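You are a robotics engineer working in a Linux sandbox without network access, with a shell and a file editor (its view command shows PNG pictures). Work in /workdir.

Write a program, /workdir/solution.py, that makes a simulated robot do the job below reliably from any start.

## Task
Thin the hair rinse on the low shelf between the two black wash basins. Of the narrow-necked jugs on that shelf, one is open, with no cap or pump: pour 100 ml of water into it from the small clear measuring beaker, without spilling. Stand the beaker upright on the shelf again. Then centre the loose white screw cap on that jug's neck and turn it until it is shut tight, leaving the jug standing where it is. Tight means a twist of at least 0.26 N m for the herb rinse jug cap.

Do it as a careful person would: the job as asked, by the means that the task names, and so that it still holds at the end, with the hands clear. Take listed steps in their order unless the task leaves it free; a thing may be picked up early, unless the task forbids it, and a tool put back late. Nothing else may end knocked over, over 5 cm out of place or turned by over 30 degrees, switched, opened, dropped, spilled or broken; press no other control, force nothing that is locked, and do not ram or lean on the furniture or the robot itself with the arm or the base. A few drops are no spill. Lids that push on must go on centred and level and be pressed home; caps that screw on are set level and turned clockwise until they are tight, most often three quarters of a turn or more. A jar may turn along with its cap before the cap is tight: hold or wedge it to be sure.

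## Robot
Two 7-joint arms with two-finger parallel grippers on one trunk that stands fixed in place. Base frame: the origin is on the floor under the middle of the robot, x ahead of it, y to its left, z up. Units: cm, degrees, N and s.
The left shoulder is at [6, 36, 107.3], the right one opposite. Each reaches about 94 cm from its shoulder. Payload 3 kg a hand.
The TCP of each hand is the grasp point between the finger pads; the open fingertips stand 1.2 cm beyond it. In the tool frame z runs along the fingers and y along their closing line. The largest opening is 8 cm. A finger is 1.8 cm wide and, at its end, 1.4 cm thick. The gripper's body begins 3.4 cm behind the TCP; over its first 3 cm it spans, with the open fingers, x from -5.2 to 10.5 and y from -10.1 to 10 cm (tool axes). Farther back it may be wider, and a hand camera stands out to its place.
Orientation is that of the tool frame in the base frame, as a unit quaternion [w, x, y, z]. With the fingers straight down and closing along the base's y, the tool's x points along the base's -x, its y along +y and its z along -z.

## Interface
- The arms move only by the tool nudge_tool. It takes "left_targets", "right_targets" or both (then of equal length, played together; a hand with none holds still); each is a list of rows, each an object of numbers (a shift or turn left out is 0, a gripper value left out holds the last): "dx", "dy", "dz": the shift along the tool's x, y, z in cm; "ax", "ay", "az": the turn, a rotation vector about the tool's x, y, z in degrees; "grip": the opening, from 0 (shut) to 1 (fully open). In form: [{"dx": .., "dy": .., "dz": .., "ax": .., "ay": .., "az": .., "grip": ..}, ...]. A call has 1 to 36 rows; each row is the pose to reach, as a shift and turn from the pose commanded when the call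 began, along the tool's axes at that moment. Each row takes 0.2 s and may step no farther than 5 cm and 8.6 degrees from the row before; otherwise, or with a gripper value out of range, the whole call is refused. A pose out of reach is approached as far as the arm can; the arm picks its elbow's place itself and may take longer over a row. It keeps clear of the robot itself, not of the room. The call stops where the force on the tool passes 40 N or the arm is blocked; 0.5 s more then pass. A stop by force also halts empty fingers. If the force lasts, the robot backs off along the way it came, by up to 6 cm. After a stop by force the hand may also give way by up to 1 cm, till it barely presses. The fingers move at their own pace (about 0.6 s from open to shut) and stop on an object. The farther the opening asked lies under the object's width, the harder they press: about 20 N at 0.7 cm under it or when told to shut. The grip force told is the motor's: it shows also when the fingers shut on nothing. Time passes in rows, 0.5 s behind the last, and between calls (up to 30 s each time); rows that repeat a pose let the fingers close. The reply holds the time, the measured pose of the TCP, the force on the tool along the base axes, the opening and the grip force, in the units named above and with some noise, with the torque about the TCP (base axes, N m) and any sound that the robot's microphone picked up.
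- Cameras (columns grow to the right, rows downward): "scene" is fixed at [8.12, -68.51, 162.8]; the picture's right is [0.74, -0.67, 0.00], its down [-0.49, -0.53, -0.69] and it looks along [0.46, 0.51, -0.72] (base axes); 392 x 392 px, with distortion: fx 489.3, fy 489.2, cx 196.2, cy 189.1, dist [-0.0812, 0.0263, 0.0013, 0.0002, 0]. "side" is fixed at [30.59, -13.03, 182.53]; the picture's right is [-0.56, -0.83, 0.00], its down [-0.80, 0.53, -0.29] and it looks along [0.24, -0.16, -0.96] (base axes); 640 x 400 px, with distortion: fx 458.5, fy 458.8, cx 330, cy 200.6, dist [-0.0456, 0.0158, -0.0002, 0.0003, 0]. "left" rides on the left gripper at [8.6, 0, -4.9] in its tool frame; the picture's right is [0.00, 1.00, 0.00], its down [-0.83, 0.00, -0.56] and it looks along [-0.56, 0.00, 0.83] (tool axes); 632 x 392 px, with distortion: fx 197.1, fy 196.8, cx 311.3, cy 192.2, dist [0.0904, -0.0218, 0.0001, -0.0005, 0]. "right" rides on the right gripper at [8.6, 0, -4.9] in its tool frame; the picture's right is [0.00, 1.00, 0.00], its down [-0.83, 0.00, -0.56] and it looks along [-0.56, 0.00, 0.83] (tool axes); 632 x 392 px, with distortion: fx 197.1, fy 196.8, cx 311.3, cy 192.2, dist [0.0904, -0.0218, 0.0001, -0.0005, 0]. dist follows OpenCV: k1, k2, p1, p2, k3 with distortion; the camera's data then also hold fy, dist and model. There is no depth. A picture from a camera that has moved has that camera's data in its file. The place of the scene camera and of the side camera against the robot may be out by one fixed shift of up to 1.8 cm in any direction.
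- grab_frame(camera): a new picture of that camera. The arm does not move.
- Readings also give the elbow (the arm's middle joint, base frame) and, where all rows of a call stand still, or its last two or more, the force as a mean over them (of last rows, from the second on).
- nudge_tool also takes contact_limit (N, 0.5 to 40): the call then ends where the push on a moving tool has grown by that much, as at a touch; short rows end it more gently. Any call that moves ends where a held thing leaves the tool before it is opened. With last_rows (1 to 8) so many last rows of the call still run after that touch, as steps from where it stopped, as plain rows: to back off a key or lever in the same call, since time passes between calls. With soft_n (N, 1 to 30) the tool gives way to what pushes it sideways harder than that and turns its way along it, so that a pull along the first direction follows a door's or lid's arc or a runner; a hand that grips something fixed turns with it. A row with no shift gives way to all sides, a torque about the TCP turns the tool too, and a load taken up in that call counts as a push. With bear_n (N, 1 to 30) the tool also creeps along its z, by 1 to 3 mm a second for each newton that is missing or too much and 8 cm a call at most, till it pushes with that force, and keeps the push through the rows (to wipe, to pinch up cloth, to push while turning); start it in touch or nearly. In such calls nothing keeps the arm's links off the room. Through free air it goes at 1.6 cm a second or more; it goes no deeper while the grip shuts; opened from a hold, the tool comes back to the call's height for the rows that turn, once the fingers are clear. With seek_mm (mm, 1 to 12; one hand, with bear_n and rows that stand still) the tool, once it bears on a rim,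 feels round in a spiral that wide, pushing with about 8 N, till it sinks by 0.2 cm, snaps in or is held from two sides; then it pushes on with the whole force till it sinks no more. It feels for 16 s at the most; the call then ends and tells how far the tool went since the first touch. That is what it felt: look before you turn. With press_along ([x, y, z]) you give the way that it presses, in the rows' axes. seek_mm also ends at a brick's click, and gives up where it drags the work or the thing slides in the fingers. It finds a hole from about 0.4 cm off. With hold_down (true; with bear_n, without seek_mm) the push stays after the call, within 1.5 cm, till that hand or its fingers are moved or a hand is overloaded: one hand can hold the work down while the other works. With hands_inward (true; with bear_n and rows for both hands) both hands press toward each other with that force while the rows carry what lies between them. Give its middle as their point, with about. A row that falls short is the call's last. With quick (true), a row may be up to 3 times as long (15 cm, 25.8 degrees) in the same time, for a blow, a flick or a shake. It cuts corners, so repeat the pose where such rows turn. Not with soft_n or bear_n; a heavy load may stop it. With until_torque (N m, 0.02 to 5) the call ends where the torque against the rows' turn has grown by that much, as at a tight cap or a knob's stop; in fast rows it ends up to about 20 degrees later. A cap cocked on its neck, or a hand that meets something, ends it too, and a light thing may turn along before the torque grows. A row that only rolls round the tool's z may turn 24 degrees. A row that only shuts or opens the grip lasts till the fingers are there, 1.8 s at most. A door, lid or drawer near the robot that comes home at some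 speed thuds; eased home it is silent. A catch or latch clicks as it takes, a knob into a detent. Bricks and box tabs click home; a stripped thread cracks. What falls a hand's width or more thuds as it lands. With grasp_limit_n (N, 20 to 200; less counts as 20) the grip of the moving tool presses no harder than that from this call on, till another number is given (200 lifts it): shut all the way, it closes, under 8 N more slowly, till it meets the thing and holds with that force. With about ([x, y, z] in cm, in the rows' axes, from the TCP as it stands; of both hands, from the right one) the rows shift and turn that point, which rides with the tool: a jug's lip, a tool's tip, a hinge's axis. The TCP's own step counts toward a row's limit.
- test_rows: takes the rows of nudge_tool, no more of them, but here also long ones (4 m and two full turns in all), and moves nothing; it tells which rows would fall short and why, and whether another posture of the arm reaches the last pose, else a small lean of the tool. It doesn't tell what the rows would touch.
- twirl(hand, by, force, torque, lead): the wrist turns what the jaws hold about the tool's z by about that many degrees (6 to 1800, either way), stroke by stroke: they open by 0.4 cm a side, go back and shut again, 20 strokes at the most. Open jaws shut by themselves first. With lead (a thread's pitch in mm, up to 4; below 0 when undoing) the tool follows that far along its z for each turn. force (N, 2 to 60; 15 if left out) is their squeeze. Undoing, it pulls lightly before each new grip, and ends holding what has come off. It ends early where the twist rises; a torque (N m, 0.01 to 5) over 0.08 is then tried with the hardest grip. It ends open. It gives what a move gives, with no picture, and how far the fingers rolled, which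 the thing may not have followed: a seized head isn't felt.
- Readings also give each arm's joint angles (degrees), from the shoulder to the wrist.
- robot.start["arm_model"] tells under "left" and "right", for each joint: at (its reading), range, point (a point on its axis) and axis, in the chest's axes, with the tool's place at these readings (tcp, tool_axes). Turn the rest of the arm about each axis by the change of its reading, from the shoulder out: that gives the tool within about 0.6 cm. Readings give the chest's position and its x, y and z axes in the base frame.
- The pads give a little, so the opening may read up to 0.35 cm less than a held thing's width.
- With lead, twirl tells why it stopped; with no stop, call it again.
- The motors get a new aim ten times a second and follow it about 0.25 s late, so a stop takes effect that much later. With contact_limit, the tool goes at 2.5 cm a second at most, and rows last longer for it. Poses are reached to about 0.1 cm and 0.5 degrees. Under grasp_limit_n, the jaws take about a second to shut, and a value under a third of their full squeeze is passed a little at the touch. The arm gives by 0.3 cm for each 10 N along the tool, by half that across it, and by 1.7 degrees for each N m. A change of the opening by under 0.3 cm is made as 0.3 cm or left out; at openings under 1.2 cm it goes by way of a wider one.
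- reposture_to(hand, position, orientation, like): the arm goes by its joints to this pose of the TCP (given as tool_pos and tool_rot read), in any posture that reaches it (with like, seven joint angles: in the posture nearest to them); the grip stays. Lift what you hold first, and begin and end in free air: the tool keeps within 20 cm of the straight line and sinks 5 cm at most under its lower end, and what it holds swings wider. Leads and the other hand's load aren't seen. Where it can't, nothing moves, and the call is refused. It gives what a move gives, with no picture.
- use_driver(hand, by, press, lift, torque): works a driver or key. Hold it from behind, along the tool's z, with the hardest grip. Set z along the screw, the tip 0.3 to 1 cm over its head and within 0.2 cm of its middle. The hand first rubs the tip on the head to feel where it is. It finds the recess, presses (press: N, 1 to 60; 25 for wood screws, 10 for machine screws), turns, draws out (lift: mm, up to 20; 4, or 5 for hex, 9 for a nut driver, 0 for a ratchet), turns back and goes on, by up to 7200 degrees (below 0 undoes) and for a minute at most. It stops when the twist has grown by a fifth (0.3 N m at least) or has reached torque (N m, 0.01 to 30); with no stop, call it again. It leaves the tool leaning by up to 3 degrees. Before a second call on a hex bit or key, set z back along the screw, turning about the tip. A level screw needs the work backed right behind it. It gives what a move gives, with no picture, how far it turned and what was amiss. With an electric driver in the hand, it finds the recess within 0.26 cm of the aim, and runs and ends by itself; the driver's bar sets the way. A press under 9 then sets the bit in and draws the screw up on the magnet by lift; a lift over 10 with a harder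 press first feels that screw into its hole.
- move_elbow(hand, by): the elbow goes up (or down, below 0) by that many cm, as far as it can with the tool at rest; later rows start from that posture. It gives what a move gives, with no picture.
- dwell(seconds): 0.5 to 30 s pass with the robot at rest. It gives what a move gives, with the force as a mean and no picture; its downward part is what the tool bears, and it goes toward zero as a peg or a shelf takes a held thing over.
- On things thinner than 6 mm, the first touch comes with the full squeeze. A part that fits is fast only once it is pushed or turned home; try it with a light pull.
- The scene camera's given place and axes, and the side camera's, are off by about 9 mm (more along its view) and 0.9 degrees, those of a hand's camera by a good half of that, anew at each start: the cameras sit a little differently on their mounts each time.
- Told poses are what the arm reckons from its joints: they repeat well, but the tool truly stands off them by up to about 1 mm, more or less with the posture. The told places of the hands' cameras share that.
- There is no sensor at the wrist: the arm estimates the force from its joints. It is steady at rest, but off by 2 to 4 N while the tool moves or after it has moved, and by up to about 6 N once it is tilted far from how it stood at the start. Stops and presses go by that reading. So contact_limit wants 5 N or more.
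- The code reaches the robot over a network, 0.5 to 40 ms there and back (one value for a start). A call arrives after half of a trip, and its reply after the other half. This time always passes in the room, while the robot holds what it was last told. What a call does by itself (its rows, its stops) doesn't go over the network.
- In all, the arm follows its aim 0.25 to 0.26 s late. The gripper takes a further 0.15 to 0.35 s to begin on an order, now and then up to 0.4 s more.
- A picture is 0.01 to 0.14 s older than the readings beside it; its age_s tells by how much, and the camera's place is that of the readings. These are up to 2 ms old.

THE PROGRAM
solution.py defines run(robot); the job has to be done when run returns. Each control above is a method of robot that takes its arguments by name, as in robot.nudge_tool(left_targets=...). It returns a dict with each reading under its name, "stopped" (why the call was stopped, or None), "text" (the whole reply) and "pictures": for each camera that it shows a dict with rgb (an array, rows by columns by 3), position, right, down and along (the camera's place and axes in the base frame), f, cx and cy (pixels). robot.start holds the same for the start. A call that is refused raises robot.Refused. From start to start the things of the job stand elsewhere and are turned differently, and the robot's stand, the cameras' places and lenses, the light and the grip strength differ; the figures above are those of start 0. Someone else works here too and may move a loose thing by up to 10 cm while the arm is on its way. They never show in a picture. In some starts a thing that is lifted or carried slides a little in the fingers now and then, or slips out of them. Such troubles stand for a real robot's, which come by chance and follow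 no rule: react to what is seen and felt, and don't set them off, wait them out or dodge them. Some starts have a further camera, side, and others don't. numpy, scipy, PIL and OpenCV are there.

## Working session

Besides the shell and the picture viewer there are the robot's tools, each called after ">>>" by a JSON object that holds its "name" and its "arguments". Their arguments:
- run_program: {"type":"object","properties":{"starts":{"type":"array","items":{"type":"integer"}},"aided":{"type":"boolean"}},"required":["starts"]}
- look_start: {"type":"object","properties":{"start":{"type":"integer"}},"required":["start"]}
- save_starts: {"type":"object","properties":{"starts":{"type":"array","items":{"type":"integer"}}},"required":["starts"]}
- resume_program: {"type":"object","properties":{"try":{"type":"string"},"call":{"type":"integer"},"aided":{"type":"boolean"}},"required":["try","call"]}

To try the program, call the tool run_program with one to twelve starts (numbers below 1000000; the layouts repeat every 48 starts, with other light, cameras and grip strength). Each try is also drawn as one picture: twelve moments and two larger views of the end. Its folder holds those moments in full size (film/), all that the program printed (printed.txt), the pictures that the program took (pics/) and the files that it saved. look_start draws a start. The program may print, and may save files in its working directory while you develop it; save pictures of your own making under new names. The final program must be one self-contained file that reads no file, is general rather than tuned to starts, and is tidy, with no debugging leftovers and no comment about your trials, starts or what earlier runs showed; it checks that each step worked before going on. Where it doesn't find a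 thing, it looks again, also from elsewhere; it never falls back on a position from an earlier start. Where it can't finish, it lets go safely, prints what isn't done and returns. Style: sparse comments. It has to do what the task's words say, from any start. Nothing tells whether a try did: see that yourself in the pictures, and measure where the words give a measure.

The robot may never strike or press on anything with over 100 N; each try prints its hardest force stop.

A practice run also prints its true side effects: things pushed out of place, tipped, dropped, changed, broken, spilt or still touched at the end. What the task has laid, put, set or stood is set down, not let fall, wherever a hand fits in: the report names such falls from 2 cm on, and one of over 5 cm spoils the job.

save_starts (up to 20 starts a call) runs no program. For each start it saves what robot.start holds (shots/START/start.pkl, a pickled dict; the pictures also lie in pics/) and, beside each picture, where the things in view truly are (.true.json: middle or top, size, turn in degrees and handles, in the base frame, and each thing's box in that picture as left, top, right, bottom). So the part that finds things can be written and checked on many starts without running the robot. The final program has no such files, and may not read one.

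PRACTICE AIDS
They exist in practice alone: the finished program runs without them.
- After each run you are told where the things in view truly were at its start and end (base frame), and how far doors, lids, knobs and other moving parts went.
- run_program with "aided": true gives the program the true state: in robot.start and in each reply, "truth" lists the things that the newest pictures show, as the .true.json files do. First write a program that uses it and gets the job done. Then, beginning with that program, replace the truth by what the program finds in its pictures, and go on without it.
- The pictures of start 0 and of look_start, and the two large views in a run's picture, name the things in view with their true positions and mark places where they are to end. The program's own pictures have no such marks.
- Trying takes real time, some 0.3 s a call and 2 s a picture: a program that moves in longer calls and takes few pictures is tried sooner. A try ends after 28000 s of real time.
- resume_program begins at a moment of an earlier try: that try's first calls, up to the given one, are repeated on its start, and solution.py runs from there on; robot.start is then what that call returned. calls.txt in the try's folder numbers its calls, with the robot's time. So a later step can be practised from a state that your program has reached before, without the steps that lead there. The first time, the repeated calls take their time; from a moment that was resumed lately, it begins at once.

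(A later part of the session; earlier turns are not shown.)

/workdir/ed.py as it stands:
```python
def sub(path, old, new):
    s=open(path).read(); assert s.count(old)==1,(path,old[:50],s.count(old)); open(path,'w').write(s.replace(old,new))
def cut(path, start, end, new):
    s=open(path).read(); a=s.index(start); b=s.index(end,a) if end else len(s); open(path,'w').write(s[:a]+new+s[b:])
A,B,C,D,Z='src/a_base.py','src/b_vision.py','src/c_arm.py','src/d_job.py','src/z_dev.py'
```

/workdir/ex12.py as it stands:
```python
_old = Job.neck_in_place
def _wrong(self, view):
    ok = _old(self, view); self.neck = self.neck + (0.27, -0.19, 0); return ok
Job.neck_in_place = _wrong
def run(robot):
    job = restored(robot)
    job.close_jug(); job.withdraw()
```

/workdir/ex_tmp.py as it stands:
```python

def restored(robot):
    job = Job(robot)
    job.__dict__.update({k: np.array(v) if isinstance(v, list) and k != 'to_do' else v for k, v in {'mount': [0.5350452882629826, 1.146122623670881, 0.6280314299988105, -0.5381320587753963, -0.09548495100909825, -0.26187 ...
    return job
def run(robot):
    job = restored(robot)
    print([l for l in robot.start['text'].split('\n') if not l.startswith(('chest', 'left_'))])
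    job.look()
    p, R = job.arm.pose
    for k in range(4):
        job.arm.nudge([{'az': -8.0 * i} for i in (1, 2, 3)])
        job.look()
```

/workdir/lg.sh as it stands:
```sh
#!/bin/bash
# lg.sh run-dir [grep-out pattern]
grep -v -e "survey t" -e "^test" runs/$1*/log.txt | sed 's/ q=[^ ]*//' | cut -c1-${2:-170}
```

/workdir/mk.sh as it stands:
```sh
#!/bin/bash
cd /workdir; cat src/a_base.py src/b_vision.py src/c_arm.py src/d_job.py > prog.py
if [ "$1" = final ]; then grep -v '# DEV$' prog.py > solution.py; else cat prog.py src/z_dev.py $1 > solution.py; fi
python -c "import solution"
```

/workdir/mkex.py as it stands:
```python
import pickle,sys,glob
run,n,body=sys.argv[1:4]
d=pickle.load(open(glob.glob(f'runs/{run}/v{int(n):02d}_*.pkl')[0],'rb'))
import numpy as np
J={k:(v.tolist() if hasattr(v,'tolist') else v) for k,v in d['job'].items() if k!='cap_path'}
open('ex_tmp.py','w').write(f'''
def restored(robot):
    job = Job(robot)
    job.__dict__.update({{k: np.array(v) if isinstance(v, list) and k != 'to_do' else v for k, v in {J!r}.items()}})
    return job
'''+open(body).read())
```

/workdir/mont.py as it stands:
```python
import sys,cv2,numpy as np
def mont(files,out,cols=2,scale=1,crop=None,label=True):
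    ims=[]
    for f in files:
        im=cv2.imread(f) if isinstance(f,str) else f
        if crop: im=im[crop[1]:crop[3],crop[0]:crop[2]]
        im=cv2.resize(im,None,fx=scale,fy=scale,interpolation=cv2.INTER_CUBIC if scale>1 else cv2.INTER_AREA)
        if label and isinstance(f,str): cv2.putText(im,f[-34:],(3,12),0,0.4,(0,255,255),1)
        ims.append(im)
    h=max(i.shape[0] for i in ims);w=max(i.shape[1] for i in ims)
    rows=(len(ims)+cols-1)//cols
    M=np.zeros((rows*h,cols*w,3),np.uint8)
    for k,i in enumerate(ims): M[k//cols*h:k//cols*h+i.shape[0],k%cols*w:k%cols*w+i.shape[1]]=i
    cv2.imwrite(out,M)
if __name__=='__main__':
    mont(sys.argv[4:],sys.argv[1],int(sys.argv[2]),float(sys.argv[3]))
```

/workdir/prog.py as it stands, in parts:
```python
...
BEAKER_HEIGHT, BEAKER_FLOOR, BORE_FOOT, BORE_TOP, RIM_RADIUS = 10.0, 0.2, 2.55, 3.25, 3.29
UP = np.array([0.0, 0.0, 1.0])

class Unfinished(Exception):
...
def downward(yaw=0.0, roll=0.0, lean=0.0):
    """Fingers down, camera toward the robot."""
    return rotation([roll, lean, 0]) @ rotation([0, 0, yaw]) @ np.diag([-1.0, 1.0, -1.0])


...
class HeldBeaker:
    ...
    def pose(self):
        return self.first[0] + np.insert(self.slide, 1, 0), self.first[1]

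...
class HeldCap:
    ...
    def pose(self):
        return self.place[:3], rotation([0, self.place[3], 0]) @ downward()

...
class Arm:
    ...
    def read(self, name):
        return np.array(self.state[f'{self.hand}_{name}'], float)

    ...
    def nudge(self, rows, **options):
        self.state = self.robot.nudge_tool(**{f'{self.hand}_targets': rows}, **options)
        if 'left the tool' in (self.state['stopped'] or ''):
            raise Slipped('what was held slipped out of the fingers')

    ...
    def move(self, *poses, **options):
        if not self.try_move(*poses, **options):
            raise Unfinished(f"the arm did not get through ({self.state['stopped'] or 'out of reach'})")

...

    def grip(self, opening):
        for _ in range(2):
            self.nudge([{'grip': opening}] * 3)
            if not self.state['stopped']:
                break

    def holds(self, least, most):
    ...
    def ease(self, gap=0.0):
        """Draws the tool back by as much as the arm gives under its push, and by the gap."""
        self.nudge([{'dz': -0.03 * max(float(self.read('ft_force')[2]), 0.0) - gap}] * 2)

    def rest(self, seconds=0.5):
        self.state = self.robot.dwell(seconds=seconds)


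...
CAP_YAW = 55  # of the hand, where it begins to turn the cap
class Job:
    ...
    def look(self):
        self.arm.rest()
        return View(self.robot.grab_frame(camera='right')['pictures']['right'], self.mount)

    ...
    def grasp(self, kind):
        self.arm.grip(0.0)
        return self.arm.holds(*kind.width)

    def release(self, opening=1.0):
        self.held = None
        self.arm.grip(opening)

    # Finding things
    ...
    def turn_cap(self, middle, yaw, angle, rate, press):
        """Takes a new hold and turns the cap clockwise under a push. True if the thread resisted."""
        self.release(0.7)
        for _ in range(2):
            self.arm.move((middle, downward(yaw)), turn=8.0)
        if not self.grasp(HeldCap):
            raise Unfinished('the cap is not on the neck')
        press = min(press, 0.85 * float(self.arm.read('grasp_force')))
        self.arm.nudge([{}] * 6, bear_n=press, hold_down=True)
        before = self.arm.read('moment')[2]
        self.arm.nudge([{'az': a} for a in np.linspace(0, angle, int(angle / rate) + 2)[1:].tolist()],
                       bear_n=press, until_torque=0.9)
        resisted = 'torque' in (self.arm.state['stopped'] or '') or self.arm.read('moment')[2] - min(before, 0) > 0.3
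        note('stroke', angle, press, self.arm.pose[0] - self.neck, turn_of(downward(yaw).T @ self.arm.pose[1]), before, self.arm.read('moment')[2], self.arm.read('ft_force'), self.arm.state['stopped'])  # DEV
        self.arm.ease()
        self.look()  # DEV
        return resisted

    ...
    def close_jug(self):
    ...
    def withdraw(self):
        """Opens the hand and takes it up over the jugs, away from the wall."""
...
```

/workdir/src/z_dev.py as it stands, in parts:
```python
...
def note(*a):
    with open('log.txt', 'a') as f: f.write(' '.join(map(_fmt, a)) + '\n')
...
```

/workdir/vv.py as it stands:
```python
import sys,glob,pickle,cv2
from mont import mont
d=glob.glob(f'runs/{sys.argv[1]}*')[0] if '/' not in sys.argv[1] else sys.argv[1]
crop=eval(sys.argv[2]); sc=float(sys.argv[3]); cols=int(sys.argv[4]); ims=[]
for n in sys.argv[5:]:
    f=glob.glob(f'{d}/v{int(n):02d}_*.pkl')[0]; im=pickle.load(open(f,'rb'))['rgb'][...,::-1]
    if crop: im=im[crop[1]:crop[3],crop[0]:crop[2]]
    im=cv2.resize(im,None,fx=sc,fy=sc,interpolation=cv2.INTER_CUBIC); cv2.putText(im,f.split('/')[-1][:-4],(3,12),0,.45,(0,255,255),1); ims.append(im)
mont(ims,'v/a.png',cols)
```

>>> {"name": "resume_program", "arguments": {"try": "027_start78", "call": 193, "aided": true}}

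```text
start 78: the program ran to its end; ended at 246 s after 14 calls; force stops 0; side effects: none; picture: runs/029_start78/film.png
truly, at the start (base frame, cm): measuring beaker middle [56.8, -14.1, 70.5], turned 12.0 degrees; herb rinse jug middle [72.4, -30.8, 78.9], turned -94.0 degrees; shampoo shelf top [68.0, -27.0, 65.5], turned -90.0 degrees; shampoo pump middle [75.2, -6.2, 100.0], slid to -0.0 (shut 0.0, open 1.8); yellow scrub sponge middle [80.5, -27.8, 124.8]; left bowl tap knob middle [72.5, 12.2, 93.0], turned to 0.0 degrees (shut 0.0, open 90.0); detangler jug cap middle [72.5, -18.8, 91.7], turned -98.0 degrees; blue shampoo jug cap middle [72.5, -42.4, 91.7], turned -94.0 degrees
truly, at the end (base frame, cm): measuring beaker middle [58.0, -12.7, 70.5], turned 24.0 degrees; herb rinse jug middle [72.3, -30.7, 78.9], turned -94.0 degrees; shampoo shelf top [68.0, -27.0, 65.5], turned -90.0 degrees; herb rinse jug cap middle [72.4, -30.6, 91.9], turned -138.0 degrees; detangler jug cap middle [72.5, -18.8, 91.7], turned -98.0 degrees; blue shampoo jug cap middle [72.5, -42.4, 91.7], turned -94.0 degrees; detangler jug middle [72.4, -18.9, 78.9], turned -98.0 degrees; blue shampoo jug middle [72.4, -42.5, 78.9], turned -94.0 degrees; shampoo pump middle [75.2, -6.2, 100.0], slid to -0.0 (shut 0.0, open 1.8); frosted mixing jar middle [58.8, -46.5, 76.5], turned -90.0 degrees; shampoo pump jug middle [76.8, -5.0, 81.1], turned -52.0 degrees; yellow scrub sponge middle [80.5, -27.8, 124.8]; drain hair strainer middle [57.3, -3.7, 67.2], turned -90.0 degrees; left bowl tap knob middle [72.5, 12.2, 93.0], turned to 0.0 degrees (shut 0.0, open 90.0)
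truly, parts that move: shampoo pump slides from 0 (shut) to 18 (open) mm: -0 at the start, -0 to -0 on the way, -0 at the end; left bowl tap knob turns from 0 (shut) to 90 (open) degrees: 0 at the start, 0 to 0 on the way, 0 at the end
['time_s: 236.4', 'right_tool_pos: [72.57, -30.73, 91.99]', 'right_tool_rot: [0.0, 0.501, 0.866, 0.001]', 'right_ft_force: [0.0, 0.2, -0.7]', 'right_mean force: [-0.23, -0.24, 0.39]', 'right_moment: [0.1, 0.06, 0.13]', 'right_width: 5.6', 'right_grasp_force: 0.0', 'right_joint angles: [9.4, 30.2, -5.6, 99.0, 3.8, 50.9, 62.2]', 'right_elbow: [28.81, -32.99, 130.52]', "right joints allow a turn about the tool's z of: [80.0, -300.0]"]
```

```bash
cd /workdir && ./lg.sh 029 200; cut -c1-330 runs/029_start78/nudges.txt; python vv.py 027_start78 "(200,130,440,392)" 2 3 15 16 17 18 19 21
```

```text
  [0 run t=237.4 w=5.6 g=0.1 B[58.0,-12.7,70.5]/24/0 J[72.3,-30.7,78.9]/-94/0 C[72.4,-30.6,91.9]/-138/0
  [1 run t=239.6 w=5.6 g=0.0 B[58.0,-12.7,70.5]/24/0 J[72.3,-30.7,78.9]/-94/0 C[72.4,-30.6,91.9]/-138/0
  [2 run t=241.8 w=5.6 g=0.0 B[58.0,-12.7,70.5]/24/0 J[72.3,-30.7,78.9]/-94/0 C[72.4,-30.6,91.9]/-138/0
  [3 run t=243.9 w=5.6 g=0.1 B[58.0,-12.7,70.5]/24/0 J[72.3,-30.7,78.9]/-94/0 C[72.4,-30.6,91.9]/-138/0
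  [4 run t=246.1 w=5.6 g=0.1 B[58.0,-12.7,70.5]/24/0 J[72.3,-30.7,78.9]/-94/0 C[72.4,-30.6,91.9]/-138/0
238.6 run<<module> n=3 grip=None p=[72.59, -30.69, 91.98] w=5.6 g=0.1 F=[0.1, 0.2, 1.1] M=[0.11, 0.05, 0.0] []
240.7 run<<module> n=3 grip=None p=[72.58, -30.68, 92.0] w=5.6 g=0.0 F=[1.2, -0.3, 1.0] M=[0.24, 0.01, 0.11] []
242.9 run<<module> n=3 grip=None p=[72.58, -30.69, 92.01] w=5.6 g=0.1 F=[0.3, 1.1, 1.3] M=[0.1, 0.12, 0.22] []
245.1 run<<module> n=3 grip=None p=[72.54, -30.66, 92.0] w=5.6 g=0.0 F=[0.1, 0.4, 0.3] M=[0.2, 0.12, 0.09] []
```

View /workdir/v/a.png

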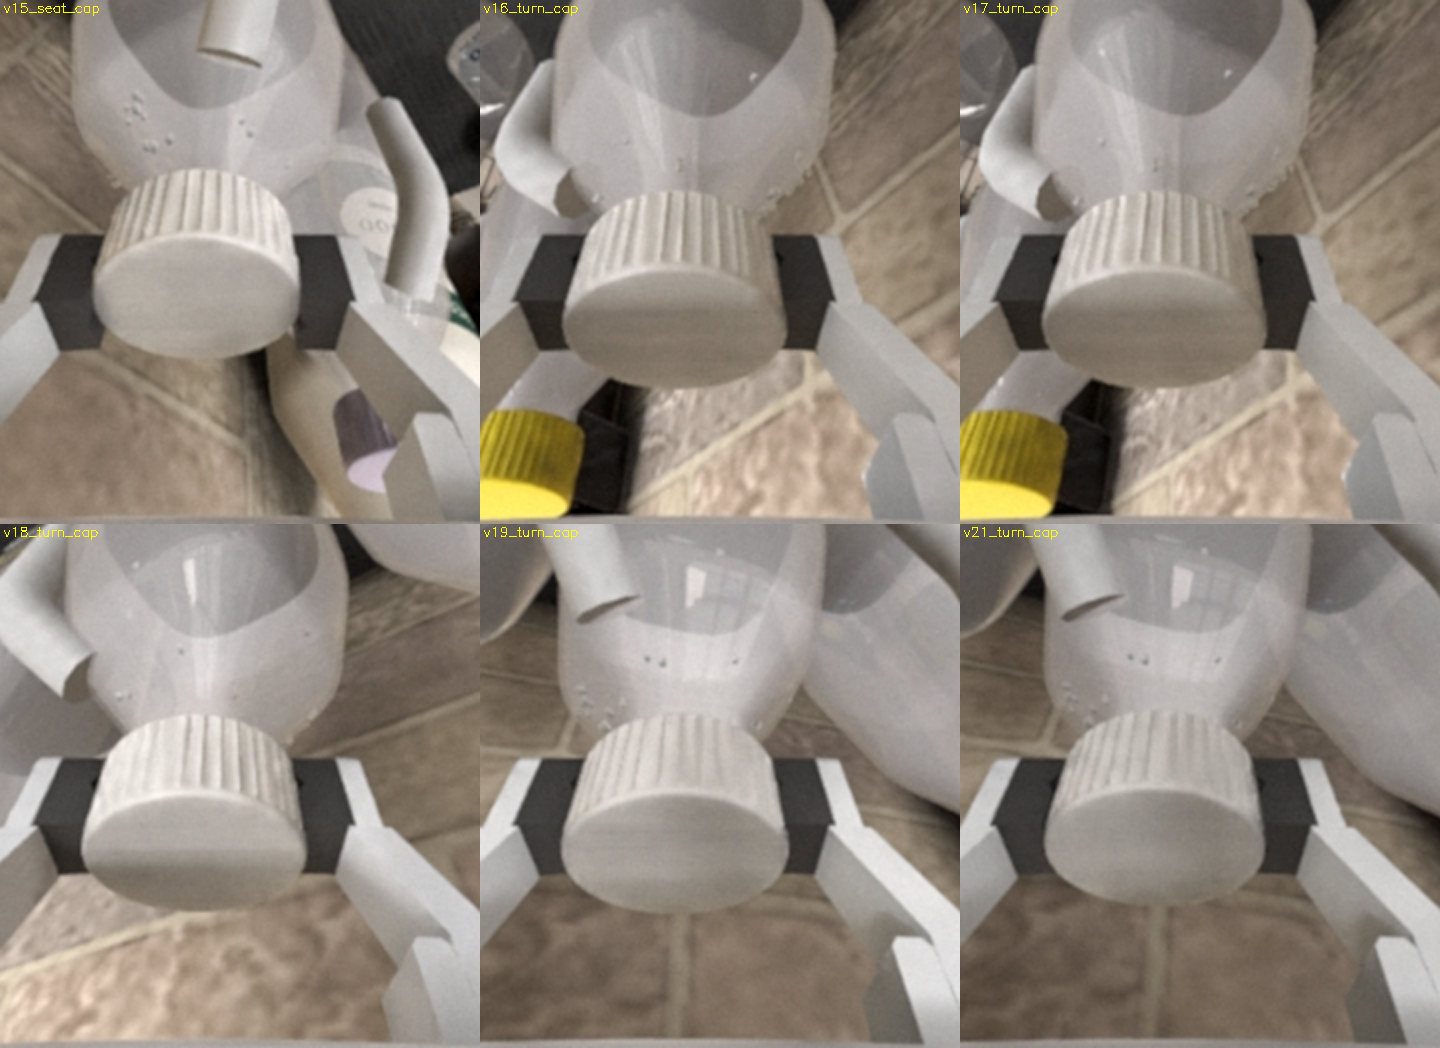

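```bash
cd /workdir && cat > ex14.py <<'EOF'
def run(robot):
    job = restored(robot)
    print([l for l in robot.start['text'].split('\n') if not l.startswith(('chest', 'left_'))])
    job.look()
EOF
python mkex.py 027_start78 16 ex14.py && ./mk.sh ex_tmp.py
```

```text
(no output)
```

>>> {"name": "resume_program", "arguments": {"try": "027_start78", "call": 196, "aided": true}}

```text
start 78: the program ran to its end; ended at 244 s after 2 calls; force stops 0; side effects: rinse jug/cap is still touched; picture: runs/030_start78/film.png
truly, at the start (base frame, cm): measuring beaker middle [56.8, -14.1, 70.5], turned 12.0 degrees; herb rinse jug middle [72.4, -30.8, 78.9], turned -94.0 degrees; shampoo shelf top [68.0, -27.0, 65.5], turned -90.0 degrees; shampoo pump middle [75.2, -6.2, 100.0], slid to -0.0 (shut 0.0, open 1.8); yellow scrub sponge middle [80.5, -27.8, 124.8]; left bowl tap knob middle [72.5, 12.2, 93.0], turned to 0.0 degrees (shut 0.0, open 90.0); detangler jug cap middle [72.5, -18.8, 91.7], turned -98.0 degrees; blue shampoo jug cap middle [72.5, -42.4, 91.7], turned -94.0 degrees
truly, at the end (base frame, cm): measuring beaker middle [58.0, -12.7, 70.5], turned 24.0 degrees; herb rinse jug middle [72.4, -30.7, 78.9], turned -94.0 degrees; shampoo shelf top [68.0, -27.0, 65.5], turned -90.0 degrees; herb rinse jug cap middle [72.5, -30.7, 91.9], turned -138.0 degrees; blue shampoo jug cap middle [72.5, -42.4, 91.7], turned -94.0 degrees; detangler jug cap middle [72.5, -18.8, 91.7], turned -98.0 degrees; detangler jug middle [72.4, -18.9, 78.9], turned -98.0 degrees; blue shampoo jug middle [72.4, -42.5, 78.9], turned -94.0 degrees; shampoo pump middle [75.2, -6.2, 100.0], slid to -0.0 (shut 0.0, open 1.8); frosted mixing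 jar middle [58.8, -46.5, 76.5], turned -90.0 degrees; shampoo pump jug middle [76.8, -5.0, 81.1], turned -52.0 degrees; yellow scrub sponge middle [80.5, -27.8, 124.8]; drain hair strainer middle [57.3, -3.7, 67.2], turned -90.0 degrees; left bowl tap knob middle [72.5, 12.2, 93.0], turned to 0.0 degrees (shut 0.0, open 90.0)
truly, parts that move: shampoo pump slides from 0 (shut) to 18 (open) mm: -0 at the start, -0 to -0 on the way, -0 at the end; left bowl tap knob turns from 0 (shut) to 90 (open) degrees: 0 at the start, 0 to 0 on the way, 0 at the end
['time_s: 242.6', 'right_tool_pos: [72.5, -30.77, 92.24]', 'right_tool_rot: [0.0, -0.463, 0.887, 0.002]', 'right_ft_force: [1.6, 0.6, 1.8]', 'right_mean force: [1.5, 0.59, 1.39]', 'right_moment: [0.15, 0.24, 0.04]', 'right_width: 4.12', 'right_grasp_force: 41.8', 'right_joint angles: [-7.4, 30.5, 13.5, 98.9, -8.4, 51.6, -45.6]', 'right_elbow: [29.01, -36.99, 130.42]', "right joints allow a turn about the tool's z of: [200.0, -190.0]"]
```

>>> {"name": "resume_program", "arguments": {"try": "027_start78", "call": 203, "aided": true}}

```text
start 78: the program ran to its end; ended at 255 s after 2 calls; force stops 0; side effects: none; picture: runs/031_start78/film.png
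truly, at the start (base frame, cm): measuring beaker middle [56.8, -14.1, 70.5], turned 12.0 degrees; herb rinse jug middle [72.4, -30.8, 78.9], turned -94.0 degrees; shampoo shelf top [68.0, -27.0, 65.5], turned -90.0 degrees; shampoo pump middle [75.2, -6.2, 100.0], slid to -0.0 (shut 0.0, open 1.8); yellow scrub sponge middle [80.5, -27.8, 124.8]; left bowl tap knob middle [72.5, 12.2, 93.0], turned to 0.0 degrees (shut 0.0, open 90.0); detangler jug cap middle [72.5, -18.8, 91.7], turned -98.0 degrees; blue shampoo jug cap middle [72.5, -42.4, 91.7], turned -94.0 degrees
truly, at the end (base frame, cm): measuring beaker middle [58.0, -12.7, 70.5], turned 24.0 degrees; herb rinse jug middle [72.4, -30.7, 78.9], turned -94.0 degrees; shampoo shelf top [68.0, -27.0, 65.5], turned -90.0 degrees; herb rinse jug cap middle [72.5, -30.7, 91.8], turned 107.0 degrees; blue shampoo jug cap middle [72.5, -42.4, 91.7], turned -94.0 degrees; detangler jug cap middle [72.5, -18.8, 91.7], turned -98.0 degrees; detangler jug middle [72.4, -18.9, 78.9], turned -98.0 degrees; blue shampoo jug middle [72.4, -42.5, 78.9], turned -94.0 degrees; shampoo pump middle [75.2, -6.2, 100.0], slid to -0.0 (shut 0.0, open 1.8); frosted mixing jar middle [58.8, -46.5, 76.5], turned -90.0 degrees; shampoo pump jug middle [76.8, -5.0, 81.1], turned -52.0 degrees; yellow scrub sponge middle [80.5, -27.8, 124.8]; drain hair strainer middle [57.3, -3.7, 67.2], turned -90.0 degrees; left bowl tap knob middle [72.5, 12.2, 93.0], turned to 0.0 degrees (shut 0.0, open 90.0)
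truly, parts that move: shampoo pump slides from 0 (shut) to 18 (open) mm: -0 at the start, -0 to -0 on the way, -0 at the end; left bowl tap knob turns from 0 (shut) to 90 (open) degrees: 0 at the start, 0 to 0 on the way, 0 at the end
['time_s: 254.3', 'right_tool_pos: [72.61, -30.69, 92.15]', 'right_tool_rot: [0.0, -0.261, 0.965, 0.003]', 'right_ft_force: [0.2, -0.5, 0.3]', 'right_moment: [0.18, 0.04, 0.09]', 'right_width: 5.63', 'right_grasp_force: 0.1', 'right_joint angles: [-3.2, 30.4, 8.8, 98.7, -5.3, 51.4, -22.5]', 'right_elbow: [29.0, -36.01, 130.4]', "right joints allow a turn about the tool's z of: [170.0, -210.0]"]
```

```bash
cd /workdir && python - <<'EOF'
from ed import *
sub(C, '''    def grip(self, opening):
        for _ in range(2):
            self.nudge([{'grip': opening}] * 3)
            if not self.state['stopped']:
                break
''', '''    def shut(self):
        for _ in range(3):
            self.nudge([{'grip': 0.0}] * 3)
            if self.read('grasp_force') > 5:
                break

    def open(self, width):
        for asked in (width, width - 0.4) * 3:
            self.nudge([{'grip': asked / OPENING}] * 3)
            if self.read('width') > asked - 0.3:
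                return
            note('NOT OPEN', asked, self.read('width'))  # DEV
            self.rest(1.0)
        raise Unfinished('the fingers do not open')
''')
sub(A, "UP = np.array", "OPENING = 8.0\nUP = np.array")
sub(D, "        self.arm.grip(0.0)\n", "        self.arm.shut()\n")
sub(D, '''    def release(self, opening=1.0):
        self.held = None
        self.arm.grip(opening)
''', '''    def release(self, width=OPENING):
        self.held = None
        self.arm.open(width)
''')
sub(D, "self.release(0.7)", "self.release(5.8)")
EOF
grep -n "grip(" src/*.py; python mkex.py 023_start78 30 ex12.py && ./mk.sh ex_tmp.py
```

```text
(no output)
```

>>> {"name": "resume_program", "arguments": {"try": "023_start78", "call": 108, "aided": true}}

```text
start 78: the program crashed; ended at 295 s after 127 calls; force stops 0; side effects: rinse jug/cap is still touched; picture: runs/032_start78/film.png
truly, at the start (base frame, cm): measuring beaker middle [56.8, -14.1, 70.5], turned 12.0 degrees; herb rinse jug middle [72.4, -30.8, 78.9], turned -94.0 degrees; shampoo shelf top [68.0, -27.0, 65.5], turned -90.0 degrees; shampoo pump middle [75.2, -6.2, 100.0], slid to -0.0 (shut 0.0, open 1.8); yellow scrub sponge middle [80.5, -27.8, 124.8]; left bowl tap knob middle [72.5, 12.2, 93.0], turned to 0.0 degrees (shut 0.0, open 90.0); detangler jug cap middle [72.5, -18.8, 91.7], turned -98.0 degrees; blue shampoo jug cap middle [72.5, -42.4, 91.7], turned -94.0 degrees
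truly, at the end (base frame, cm): measuring beaker middle [58.0, -12.7, 70.5], turned 24.0 degrees; herb rinse jug middle [72.4, -30.8, 78.9], turned -93.0 degrees; shampoo shelf top [68.0, -27.0, 65.5], turned -90.0 degrees; herb rinse jug cap middle [72.5, -30.7, 91.8], turned 89.0 degrees; blue shampoo jug cap middle [72.5, -42.4, 91.7], turned -94.0 degrees; detangler jug cap middle [72.5, -18.8, 91.7], turned -98.0 degrees; detangler jug middle [72.4, -18.9, 78.9], turned -98.0 degrees; blue shampoo jug middle [72.4, -42.5, 78.9], turned -94.0 degrees; shampoo pump middle [75.2, -6.2, 100.0], slid to -0.0 (shut 0.0, open 1.8); frosted mixing jar middle [58.8, -46.5, 76.5], turned -90.0 degrees; shampoo pump jug middle [76.8, -5.0, 81.1], turned -52.0 degrees; yellow scrub sponge middle [80.5, -27.8, 124.8]; drain hair strainer middle [57.3, -3.7, 67.2], turned -90.0 degrees; left bowl tap knob middle [72.5, 12.2, 93.0], turned to 0.0 degrees (shut 0.0, open 90.0)
truly, parts that move: shampoo pump slides from 0 (shut) to 18 (open) mm: -0 at the start, -0 to -0 on the way, -0 at the end; left bowl tap knob turns from 0 (shut) to 90 (open) degrees: 0 at the start, 0 to 0 on the way, 0 at the end
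Traceback (most recent call last):
  File "solution.py", line 1015, in run
    job.close_jug(); job.withdraw()
    ~~~~~~~~~~~~~^^
  File "solution.py", line 922, in close_jug
    self.tighten()
    ~~~~~~~~~~~~^^
  File "solution.py", line 902, in tighten
    raise Unfinished('the cap did not get tight')
<run_path>.Unfinished: the cap did not get tight
```

```bash
cd /workdir && ./lg.sh 032 200 | tail -22; tail -48 runs/032_start78/nudges.txt | cut -c1-230
```

```text
  MOVE seat_cap close_jug [2.03,0.08] ["stopped in row 7 (right hand): the force on the tool changed by as much as was asked; the commanded pose now lies on the row's line, as far along as the tool go
seat [-0.40,-0.16,1.93]
  [13 seat_cap t=214.5 w=4.06 g=39.2 B[58.0,-12.7,70.5]/24/0 J[72.4,-30.8,78.9]/-94/0 C[72.4,-31.1,93.7]/-47/0
held cap [0.15,0.01,-0.16,1.20] 1.07
  MOVE seat_cap close_jug [0.89,0.44] ["stopped in row 13 (right hand): the force on the tool changed by as much as was asked; the commanded pose now lies on the row's line, as far along as the tool g
seat [-0.40,0.04,0.79]
  [14 seat_cap t=219.8 w=4.06 g=39.1 B[58.0,-12.7,70.5]/24/0 J[72.3,-30.9,78.9]/-94/0 C[72.4,-30.9,92.0]/-47/0
stroke 115 5 [0.08,-0.05,-0.09] [0.06,-0.12,115.16] 0.14 0.10 [-0.70,-0.20,6.40] None
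  [15 turn_cap t=231.3 w=4.06 g=41.3 B[58.0,-12.7,70.5]/24/0 J[72.4,-30.9,78.9]/-94/0 C[72.5,-30.9,91.9]/-162/0
stroke 115 5 [0.00,0.01,-0.22] [0.18,0.25,115.10] 0.10 0.04 [-1.60,-0.80,5.50] None
  [16 turn_cap t=245.7 w=4.06 g=41.9 B[58.0,-12.7,70.5]/24/0 J[72.3,-30.9,78.9]/-92/0 C[72.4,-30.8,91.9]/-163/0
stroke 63 22 [0.08,0.07,-0.01] [-0.16,-0.79,63.10] 0.07 0.19 [-4.40,4.20,22.50] None
  [17 turn_cap t=259.4 w=4.14 g=42.1 B[58.0,-12.7,70.5]/24/0 J[72.4,-30.8,78.9]/-93/0 C[72.5,-30.8,91.8]/134/0
  MOVE move turn_cap [0.64,1.04] []
stroke 15 22 [0.10,0.11,0.10] [0.62,-0.55,15.18] 0.12 0.14 [-6.10,-1.10,22.60] None
  [18 turn_cap t=272.0 w=4.09 g=40.8 B[58.0,-12.7,70.5]/24/0 J[72.4,-30.8,78.9]/-93/0 C[72.5,-30.7,91.8]/119/0
  MOVE move turn_cap [0.69,0.69] []
stroke 15 22 [0.18,0.14,0.09] [0.12,-0.44,15.07] 0.12 0.00 [-5.80,-2.80,21.90] None
  [19 turn_cap t=283.2 w=4.12 g=41.7 B[58.0,-12.7,70.5]/24/0 J[72.4,-30.8,78.9]/-93/0 C[72.5,-30.7,91.8]/104/0
  MOVE move turn_cap [0.63,0.50] []
stroke 15 22 [0.13,0.16,0.06] [0.31,-0.27,14.94] -0.07 -0.03 [-4.40,-0.30,17.90] None
  [20 turn_cap t=294.5 w=4.09 g=41.3 B[58.0,-12.7,70.5]/24/0 J[72.4,-30.8,78.9]/-93/0 C[72.5,-30.7,91.8]/89/0
213.5 follow<_dev_follow n=1 grip=None p=[72.5, -31.12, 94.3] w=4.06 g=38.6 F=[0.8, 0.4, -0.4] M=[0.08, 0.26, -0.01] []
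215.6 follow<_dev_follow n=1 grip=None p=[72.44, -31.0, 94.31] w=4.06 g=38.9 F=[-0.2, -1.8, -1.0] M=[0.32, 0.1, 0.02] []
218.8 follow<_dev_follow n=18 grip=None p=[72.46, -30.92, 92.65] w=4.06 g=39.1 F=[0.3, 1.3, 0.6] M=[-0.01, 0.12, 0.26] ["stopped in row 13 (right hand): the force on the tool changed by as much as was asked; the commanded pose now
221.2 open<release n=3 grip=0.725 p=[72.46, -30.93, 92.65] w=5.77 g=0.2 F=[-0.5, 0.9, 0.7] M=[-0.05, -0.05, 0.2] []
221.9 follow<_dev_follow n=1 grip=None p=[72.36, -30.97, 92.18] w=5.77 g=0.1 F=[0.2, 0.4, 1.0] M=[0.15, 0.01, 0.17] []
222.6 follow<_dev_follow n=1 grip=None p=[72.48, -30.99, 92.09] w=5.77 g=0.0 F=[-0.2, 0.0, 0.3] M=[0.11, -0.04, 0.17] []
224.1 shut<grasp n=3 grip=0.0 p=[72.45, -30.97, 92.07] w=4.06 g=41.1 F=[0.7, -0.4, 0.9] M=[0.15, 0.03, 0.16] []
225.8 turn_cap<tighten n=6 grip=None p=[72.45, -30.97, 92.07] w=4.06 g=41.9 F=[-1.0, -0.2, 5.1] M=[0.15, 0.04, 0.14] []
229.3 turn_cap<tighten n=15 grip=None p=[72.5, -31.03, 91.95] w=4.06 g=41.3 F=[-0.7, -0.2, 6.4] M=[0.02, 0.04, 0.1] []
230.3 ease<turn_cap n=2 grip=None p=[72.49, -31.02, 91.95] w=4.06 g=41.6 F=[0.1, -0.1, 3.1] M=[0.06, -0.02, 0.11] []
232.8 open<release n=3 grip=0.725 p=[72.54, -30.9, 92.0] w=5.71 g=0.0 F=[2.4, 2.2, 3.4] M=[0.02, 0.18, 0.05] []
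236.3 follow<_dev_follow n=15 grip=None p=[72.31, -31.05, 92.15] w=5.71 g=0.2 F=[-2.4, 1.8, 4.8] M=[0.18, -0.01, 0.09] []
237.1 follow<_dev_follow n=1 grip=None p=[72.36, -30.93, 92.12] w=5.71 g=0.2 F=[-1.4, 2.2, 4.4] M=[0.04, 0.08, 0.1] []
238.6 shut<grasp n=3 grip=0.0 p=[72.43, -30.95, 91.96] w=4.06 g=42.2 F=[-2.8, 1.0, -0.1] M=[0.26, 0.05, 0.06] []
240.3 turn_cap<tighten n=6 grip=None p=[72.41, -30.92, 91.95] w=4.06 g=42.3 F=[-3.9, 1.3, 5.3] M=[0.23, 0.11, 0.1] []
243.8 turn_cap<tighten n=15 grip=None p=[72.42, -30.97, 91.82] w=4.06 g=41.9 F=[-1.6, -0.8, 5.5] M=[0.31, 0.36, 0.04] []
244.7 ease<turn_cap n=2 grip=None p=[72.42, -30.96, 91.82] w=4.06 g=42.2 F=[-1.3, -0.8, 3.8] M=[0.3, 0.31, 0.03] []
247.3 open<release n=3 grip=0.725 p=[72.43, -31.0, 91.69] w=5.77 g=0.0 F=[1.4, 0.3, 1.4] M=[0.12, 0.26, 0.05] []
250.2 follow<_dev_follow n=12 grip=None p=[72.44, -30.91, 92.12] w=5.77 g=0.0 F=[-0.6, 0.2, -1.5] M=[0.08, 0.0, 0.09] []
250.9 follow<_dev_follow n=1 grip=None p=[72.43, -31.04, 92.12] w=5.77 g=0.0 F=[0.2, -0.5, 0.1] M=[0.12, 0.1, 0.04] []
252.6 shut<grasp n=3 grip=0.0 p=[72.41, -31.0, 92.1] w=4.14 g=42.3 F=[-0.7, 1.0, 0.5] M=[0.02, 0.16, 0.04] []
254.3 turn_cap<tighten n=6 grip=None p=[72.49, -30.96, 92.1] w=4.14 g=42.0 F=[-5.9, 0.1, 23.7] M=[0.12, 0.42, 0.07] []
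257.5 turn_cap<tighten n=13 grip=None p=[72.5, -30.91, 92.03] w=4.14 g=41.7 F=[-4.4, 4.2, 22.5] M=[0.08, 0.12, 0.19] []
258.4 ease<turn_cap n=2 grip=None p=[72.45, -30.92, 92.03] w=4.14 g=41.9 F=[-1.2, 2.8, 10.7] M=[0.24, -0.03, 0.18] []
261.8 open<release n=3 grip=0.725 p=[72.42, -30.89, 92.03] w=5.85 g=0.2 F=[0.8, -0.4, 1.2] M=[0.26, 0.25, 0.18] []
263.9 follow<_dev_follow n=8 grip=None p=[72.41, -31.08, 91.53] w=5.85 g=0.0 F=[0.1, -0.3, -0.1] M=[0.14, 0.18, 0.02] []
264.6 follow<_dev_follow n=1 grip=None p=[72.47, -30.84, 92.12] w=5.85 g=0.0 F=[-0.2, 0.5, -1.3] M=[0.01, 0.05, -0.03] []
265.3 follow<_dev_follow n=1 grip=None p=[72.42, -30.96, 92.14] w=5.85 g=0.0 F=[0.2, 0.7, 0.3] M=[0.0, 0.15, 0.0] []
267.0 shut<grasp n=3 grip=0.0 p=[72.43, -30.92, 92.15] w=4.09 g=41.0 F=[-0.4, 0.1, 0.1] M=[-0.12, 0.07, 0.08] []
268.8 turn_cap<tighten n=6 grip=None p=[72.53, -30.89, 92.16] w=4.09 g=41.8 F=[-6.2, 0.6, 21.5] M=[-0.15, 0.22, 0.12] []
270.1 turn_cap<tighten n=4 grip=None p=[72.52, -30.87, 92.14] w=4.09 g=41.6 F=[-6.1, -1.1, 22.6] M=[0.03, 0.21, 0.14] []
271.0 ease<turn_cap n=2 grip=None p=[72.48, -30.88, 92.14] w=4.09 g=41.4 F=[-4.3, -0.6, 11.4] M=[-0.01, -0.09, 0.1] []
274.4 open<release n=3 grip=0.725 p=[72.43, -30.85, 92.13] w=5.77 g=0.0 F=[0.3, -0.1, 0.2] M=[0.1, 0.09, 0.12] []
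275.3 follow<_dev_follow n=2 grip=None p=[72.45, -30.98, 91.46] w=5.77 g=0.1 F=[0.4, 0.7, 0.6] M=[0.0, 0.19, 0.18] []
276.0 follow<_dev_follow n=1 grip=None p=[72.53, -30.87, 92.22] w=5.77 g=0.1 F=[0.3, -0.4, 1.0] M=[0.19, 0.17, 0.09] []
276.7 follow<_dev_follow n=1 grip=None p=[72.5, -30.84, 92.14] w=5.77 g=0.0 F=[0.1, 1.1, 0.1] M=[0.08, 0.09, 0.1] []
278.2 shut<grasp n=3 grip=0.0 p=[72.49, -30.83, 92.15] w=4.12 g=41.9 F=[0.7, 1.8, -0.2] M=[0.02, 0.16, 0.1] []
279.9 turn_cap<tighten n=6 grip=None p=[72.51, -30.83, 92.14] w=4.12 g=41.7 F=[-5.8, 1.3, 20.8] M=[0.05, 0.14, 0.12] []
281.3 turn_cap<tighten n=4 grip=None p=[72.6, -30.84, 92.13] w=4.12 g=41.1 F=[-5.8, -2.8, 21.9] M=[0.22, 0.13, 0.0] []
282.2 ease<turn_cap n=2 grip=None p=[72.51, -30.85, 92.11] w=4.12 g=42.3 F=[-3.0, -0.5, 10.0] M=[0.2, -0.07, -0.03] []
285.2 open<release n=3 grip=0.725 p=[72.5, -30.84, 92.11] w=5.82 g=0.0 F=[-1.3, 1.2, 1.2] M=[0.11, -0.13, 0.02] []
286.1 follow<_dev_follow n=2 grip=None p=[72.49, -30.93, 91.52] w=5.82 g=0.0 F=[-0.6, 0.2, -0.3] M=[0.12, -0.06, -0.07] []
286.8 follow<_dev_follow n=1 grip=None p=[72.51, -30.81, 92.14] w=5.82 g=0.0 F=[1.1, 0.5, -0.8] M=[0.08, 0.08, -0.09] []
287.5 follow<_dev_follow n=1 grip=None p=[72.51, -30.8, 92.13] w=5.82 g=0.0 F=[1.0, 0.5, -0.5] M=[0.09, 0.06, -0.09] []
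289.5 shut<grasp n=3 grip=0.0 p=[72.52, -30.82, 92.14] w=4.09 g=42.1 F=[0.2, 0.1, 1.4] M=[0.11, -0.04, -0.07] []
291.2 turn_cap<tighten n=6 grip=None p=[72.55, -30.81, 92.12] w=4.09 g=42.0 F=[-5.2, -0.6, 21.9] M=[-0.05, 0.21, -0.07] []
292.6 turn_cap<tighten n=4 grip=None p=[72.55, -30.82, 92.1] w=4.09 g=40.8 F=[-4.4, -0.3, 17.9] M=[0.28, -0.04, -0.03] []
293.5 ease<turn_cap n=2 grip=None p=[72.54, -30.81, 92.1] w=4.09 g=40.5 F=[-2.9, -2.1, 11.6] M=[0.14, -0.04, -0.06] []
```

```bash
cd /workdir && cat > ex15.py <<'EOF'
_old = Job.neck_in_place
def _wrong(self, view):
    ok = _old(self, view); self.neck = self.neck + (0.27, -0.19, 0); return ok
Job.neck_in_place = _wrong
def _release(self, width=OPENING):
    self.held = None
    self.arm.open(width)
    F = self.arm.read('ft_force')
    note('opened', F)
    if np.linalg.norm(F) > 3.3 and width < 7:
        self.look(); note('mean', self.arm.read('ft_force'))
        self.arm.nudge([{'az': -8.0 * i} for i in (1, 2, 3)]); self.look(); note('rolled', self.arm.read('ft_force'))
        self.arm.open(8.0); self.look(); note('wide', self.arm.read('ft_force'))
        self.arm.nudge([{'az': -8.0 * i} for i in (1, 2, 3)]); self.look(); note('rolled', self.arm.read('ft_force'))
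Job.release = _release
def run(robot):
    job = restored(robot)
    try: job.close_jug()
    except Unfinished as e: print(e)
    job.withdraw()
EOF
python mkex.py 023_start78 30 ex15.py && ./mk.sh ex_tmp.py
```

```text
(no output)
```

>>> {"name": "resume_program", "arguments": {"try": "023_start78", "call": 108, "aided": true}}

```text
start 78: the program ran to its end; ended at 240 s after 73 calls; force stops 0; side effects: none; picture: runs/033_start78/film.png
truly, at the start (base frame, cm): measuring beaker middle [56.8, -14.1, 70.5], turned 12.0 degrees; herb rinse jug middle [72.4, -30.8, 78.9], turned -94.0 degrees; shampoo shelf top [68.0, -27.0, 65.5], turned -90.0 degrees; shampoo pump middle [75.2, -6.2, 100.0], slid to -0.0 (shut 0.0, open 1.8); yellow scrub sponge middle [80.5, -27.8, 124.8]; left bowl tap knob middle [72.5, 12.2, 93.0], turned to 0.0 degrees (shut 0.0, open 90.0); detangler jug cap middle [72.5, -18.8, 91.7], turned -98.0 degrees; blue shampoo jug cap middle [72.5, -42.4, 91.7], turned -94.0 degrees
truly, at the end (base frame, cm): measuring beaker middle [58.0, -12.7, 70.5], turned 24.0 degrees; herb rinse jug middle [72.7, -30.9, 78.9], turned -110.0 degrees; shampoo shelf top [68.0, -27.0, 65.5], turned -90.0 degrees; herb rinse jug cap middle [72.8, -30.9, 91.7], turned 28.0 degrees; blue shampoo jug cap middle [72.5, -42.4, 91.7], turned -94.0 degrees; detangler jug cap middle [72.5, -18.8, 91.7], turned -98.0 degrees; shampoo pump middle [75.2, -6.2, 100.0], slid to -0.0 (shut 0.0, open 1.8); detangler jug middle [72.4, -18.9, 78.9], turned -98.0 degrees; blue shampoo jug middle [72.4, -42.5, 78.9], turned -94.0 degrees; frosted mixing jar middle [58.8, -46.5, 76.5], turned -90.0 degrees; yellow scrub sponge middle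 [80.5, -27.8, 124.8]; shampoo pump jug middle [76.8, -5.0, 81.1], turned -52.0 degrees; drain hair strainer middle [57.3, -3.7, 67.2], turned -90.0 degrees
truly, parts that move: shampoo pump slides from 0 (shut) to 18 (open) mm: -0 at the start, -0 to -0 on the way, -0 at the end; left bowl tap knob turns from 0 (shut) to 90 (open) degrees: 0 at the start, 0 to 0 on the way, 0 at the end
The cap is tight.
```

```bash
cd /workdir && ./lg.sh 033 170 | grep -v MOVE | tail -24; for r in 027 032 033; do echo $r; ./lg.sh $r 120 | grep -e "take_cap t" -e "^seat" -e "held cap" | head -7; done
```

```text
  [5 seat_cap t=176.3 w=4.06 g=39.9 B[58.0,-12.7,70.5]/24/0 J[72.4,-30.8,78.9]/-94/0 C[72.8,-31.0,93.6]/-46/1
held cap [0.21,-0.01,-0.35,1.38] 1.07
seat [-0.09,-0.19,2.00]
  [6 seat_cap t=180.8 w=4.06 g=40.1 B[58.0,-12.7,70.5]/24/0 J[72.4,-30.8,78.9]/-94/0 C[72.7,-31.1,93.6]/-46/0
held cap [0.20,0.04,-0.32,1.57] 1.08
seat [-0.18,-0.00,1.97]
  [7 seat_cap t=185.8 w=4.06 g=39.9 B[58.0,-12.7,70.5]/24/0 J[72.4,-30.8,78.9]/-94/0 C[72.5,-30.9,93.6]/-46/0
held cap [0.20,0.01,-0.36,1.27] 1.05
seat [-0.19,0.19,0.82]
  [8 seat_cap t=191.2 w=4.06 g=39.3 B[58.0,-12.7,70.5]/24/0 J[72.5,-30.8,78.9]/-94/0 C[72.6,-30.8,92.0]/-47/0
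opened [0.80,-0.60,0.10]
stroke 115 5 [-0.00,-0.10,-0.04] [0.19,-0.67,115.00] 0.10 0.32 [1.40,-2.20,3.30] None
  [9 turn_cap t=202.7 w=4.09 g=41.5 B[58.0,-12.7,70.5]/24/0 J[72.5,-30.8,78.9]/-94/0 C[72.5,-30.7,91.9]/-161/0
opened [-0.20,0.00,1.00]
stroke 115 5 [-0.01,-0.09,-0.01] [0.00,0.00,114.75] 0.06 0.17 [-2.80,-2.30,4.10] None
  [10 turn_cap t=217.6 w=4.14 g=42.1 B[58.0,-12.7,70.5]/24/0 J[72.5,-30.8,78.9]/-94/0 C[72.6,-30.7,91.8]/84/0
opened [1.50,1.70,0.90]
stroke 63 22 [0.29,-0.19,0.02] [0.21,-0.32,58.96] 0.15 0.10 [-2.70,-0.70,1.30] stopped in row 13 (right hand): the torque grew by the amount asked; the commanded pose is 
  [11 turn_cap t=232.3 w=4.09 g=41.5 B[58.0,-12.7,70.5]/24/0 J[72.8,-30.9,78.9]/-109/0 C[72.9,-30.9,91.7]/28/0
  [12 tighten t=233.3 w=4.09 g=42.1 B[58.0,-12.7,70.5]/24/0 J[72.8,-30.9,78.9]/-109/0 C[72.9,-30.9,91.7]/28/0
held cap [0.11,0.04,-0.43,1.24] 0.92
final [0.21,-0.15,0.45] 0.34
opened [0.70,1.10,0.70]
  [13 withdraw t=239.9 w=8.01 g=0.1 B[58.0,-12.7,70.5]/24/0 J[72.7,-30.9,78.9]/-110/0 C[72.8,-30.9,91.7]/28/0
027
  [0 take_cap t=138.7 w=8.01 g=0.0 B[58.0,-12.7,70.5]/24/0 J[72.4,-30.8,78.9]/-94/0 C[58.0,-29.0,66.4]/-90/0
  [1 take_cap t=144.6 w=8.01 g=0.0 B[58.0,-12.7,70.5]/24/0 J[72.4,-30.8,78.9]/-94/0 C[58.0,-29.0,66.4]/-90/0
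  [2 take_cap t=153.4 w=4.12 g=42.2 B[58.0,-12.7,70.5]/24/0 J[72.4,-30.8,78.9]/-94/0 C[58.0,-28.4,66.5]/-90/1
held cap [0.05,-0.02,-0.15,-0.44] 0.99
held cap [0.23,0.01,-0.11,0.56] 1.09
seat [0.01,0.07,2.00]
held cap [0.21,-0.02,-0.14,0.69] 1.07
032
  [0 take_cap t=138.7 w=8.01 g=0.0 B[58.0,-12.7,70.5]/24/0 J[72.4,-30.8,78.9]/-94/0 C[58.0,-29.0,66.4]/-90/0
  [1 take_cap t=145.0 w=8.01 g=0.0 B[58.0,-12.7,70.5]/24/0 J[72.4,-30.8,78.9]/-94/0 C[58.0,-29.0,66.4]/-90/0
  [2 take_cap t=153.9 w=4.12 g=42.1 B[58.0,-12.7,70.5]/24/0 J[72.4,-30.8,78.9]/-94/0 C[58.0,-28.3,66.5]/-90/1
held cap [0.08,0.01,-0.09,0.76] 0.98
held cap [0.12,0.03,-0.17,1.09] 1.03
seat [0.04,0.06,1.96]
held cap [0.10,0.01,-0.16,1.18] 1.04
033
  [0 take_cap t=138.7 w=8.01 g=0.0 B[58.0,-12.7,70.5]/24/0 J[72.4,-30.8,78.9]/-94/0 C[58.0,-29.0,66.4]/-90/0
  [1 take_cap t=144.9 w=8.01 g=0.1 B[58.0,-12.7,70.5]/24/0 J[72.4,-30.8,78.9]/-94/0 C[58.0,-29.0,66.4]/-90/0
  [2 take_cap t=153.8 w=4.12 g=42.3 B[58.0,-12.7,70.5]/24/0 J[72.4,-30.8,78.9]/-94/0 C[57.9,-28.3,66.5]/-90/0
held cap [0.08,-0.03,-0.28,0.95] 0.96
held cap [0.19,-0.01,-0.32,1.81] 1.06
seat [0.01,0.01,1.98]
held cap [0.21,-0.01,-0.35,1.38] 1.07
```

```bash
cd /workdir && cat > ex16.py <<'EOF'
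def run(robot):
    job = restored(robot); arm = job.arm
    rnd = np.random.default_rng(1)
    job.release(5.8)
    for k in range(44):
        dz = [0.1, 0.0, -0.1, 0.3][k // 2 % 4] if k else 0.0
        middle = job.neck + (*rnd.normal(size=2) * 0.08, dz)
        sign = 1 if k % 2 == 0 or k == 1 and False else -1
        yaw = CAP_YAW if sign > 0 else -60
        for _ in range(2): arm.move((middle, downward(yaw)), turn=8.0)
        job.grasp(HeldCap)
        arm.nudge([{}] * 6, bear_n=5, hold_down=True)
        angle = sign * (115 if k < 1 else rnd.uniform(70, 110) if sign > 0 else 90)
        arm.nudge([{'az': a} for a in np.linspace(0, angle, 16)[1:].tolist()], bear_n=5, until_torque=0.9)
        arm.ease()
        w = arm.read('width')
        job.release(5.8)
        F = arm.read('ft_force') @ arm.pose[1]
        note('cycle', k, dz, w, arm.pose[0], F, 'STUCK' if np.linalg.norm(F) > 3.3 else '')
        job.look()
EOF
python mkex.py 032_start78 14 ex16.py && ./mk.sh ex_tmp.py; grep -n "219.8" runs/032_start78/calls.txt
```

```text
177:177 219.8 s dwell
178:178 219.8 s grab_frame
```

>>> {"name": "resume_program", "arguments": {"try": "032_start78", "call": 178, "aided": true}}

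```text
start 78: the program crashed; ended at 473 s after 178 calls; force stops 0; side effects: rinse jug/cap is still touched; picture: runs/034_start78/film.png
truly, at the start (base frame, cm): measuring beaker middle [56.8, -14.1, 70.5], turned 12.0 degrees; herb rinse jug middle [72.4, -30.8, 78.9], turned -94.0 degrees; shampoo shelf top [68.0, -27.0, 65.5], turned -90.0 degrees; shampoo pump middle [75.2, -6.2, 100.0], slid to -0.0 (shut 0.0, open 1.8); yellow scrub sponge middle [80.5, -27.8, 124.8]; left bowl tap knob middle [72.5, 12.2, 93.0], turned to 0.0 degrees (shut 0.0, open 90.0); detangler jug cap middle [72.5, -18.8, 91.7], turned -98.0 degrees; blue shampoo jug cap middle [72.5, -42.4, 91.7], turned -94.0 degrees
truly, at the end (base frame, cm): measuring beaker middle [58.0, -12.7, 70.5], turned 24.0 degrees; herb rinse jug middle [70.8, -29.1, 79.2], turned -82.0 degrees; shampoo shelf top [68.0, -27.0, 65.5], turned -90.0 degrees; herb rinse jug cap middle [70.0, -29.1, 92.3], turned -4.0 degrees; blue shampoo jug cap middle [72.5, -42.4, 91.7], turned -94.0 degrees; detangler jug cap middle [72.4, -18.1, 91.7], turned -99.0 degrees; blue shampoo jug middle [72.4, -42.5, 78.9], turned -94.0 degrees; detangler jug middle [72.3, -18.2, 78.9], turned -99.0 degrees; shampoo pump middle [75.2, -6.2, 100.0], slid to -0.0 (shut 0.0, open 1.8); frosted mixing jar middle [58.8, -46.5, 76.5], turned -90.0 degrees; shampoo pump jug middle [76.8, -5.0, 81.1], turned -52.0 degrees; yellow scrub sponge middle [80.5, -27.8, 124.8]; drain hair strainer middle [57.3, -3.7, 67.2], turned -90.0 degrees; left bowl tap knob middle [72.5, 12.2, 93.0], turned to 0.0 degrees (shut 0.0, open 90.0); right spray hose middle [63.0, -73.5, 80.7]
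truly, parts that move: shampoo pump slides from 0 (shut) to 18 (open) mm: -0 at the start, -0 to -0 on the way, -0 at the end; left bowl tap knob turns from 0 (shut) to 90 (open) degrees: 0 at the start, 0 to 0 on the way, 0 at the end
Traceback (most recent call last):
  File "solution.py", line 1022, in run
    arm.nudge([{'az': a} for a in np.linspace(0, angle, 16)[1:].tolist()], bear_n=5, until_torque=0.9)
    ~~~~~~~~~^^^^^^^^^^^^^^^^^^^^^^^^^^^^^^^^^^^^^^^^^^^^^^^^^^^^^^^^^^^^^^^^^^^^^^^^^^^^^^^^^^^^^^^^^
  File "solution.py", line 997, in _dev_nudge
    _nudge(self, rows, **options)
    ~~~~~~^^^^^^^^^^^^^^^^^^^^^^^
  File "solution.py", line 381, in nudge
    raise Slipped('what was held slipped out of the fingers')
<run_path>.Slipped: what was held slipped out of the fingers
```

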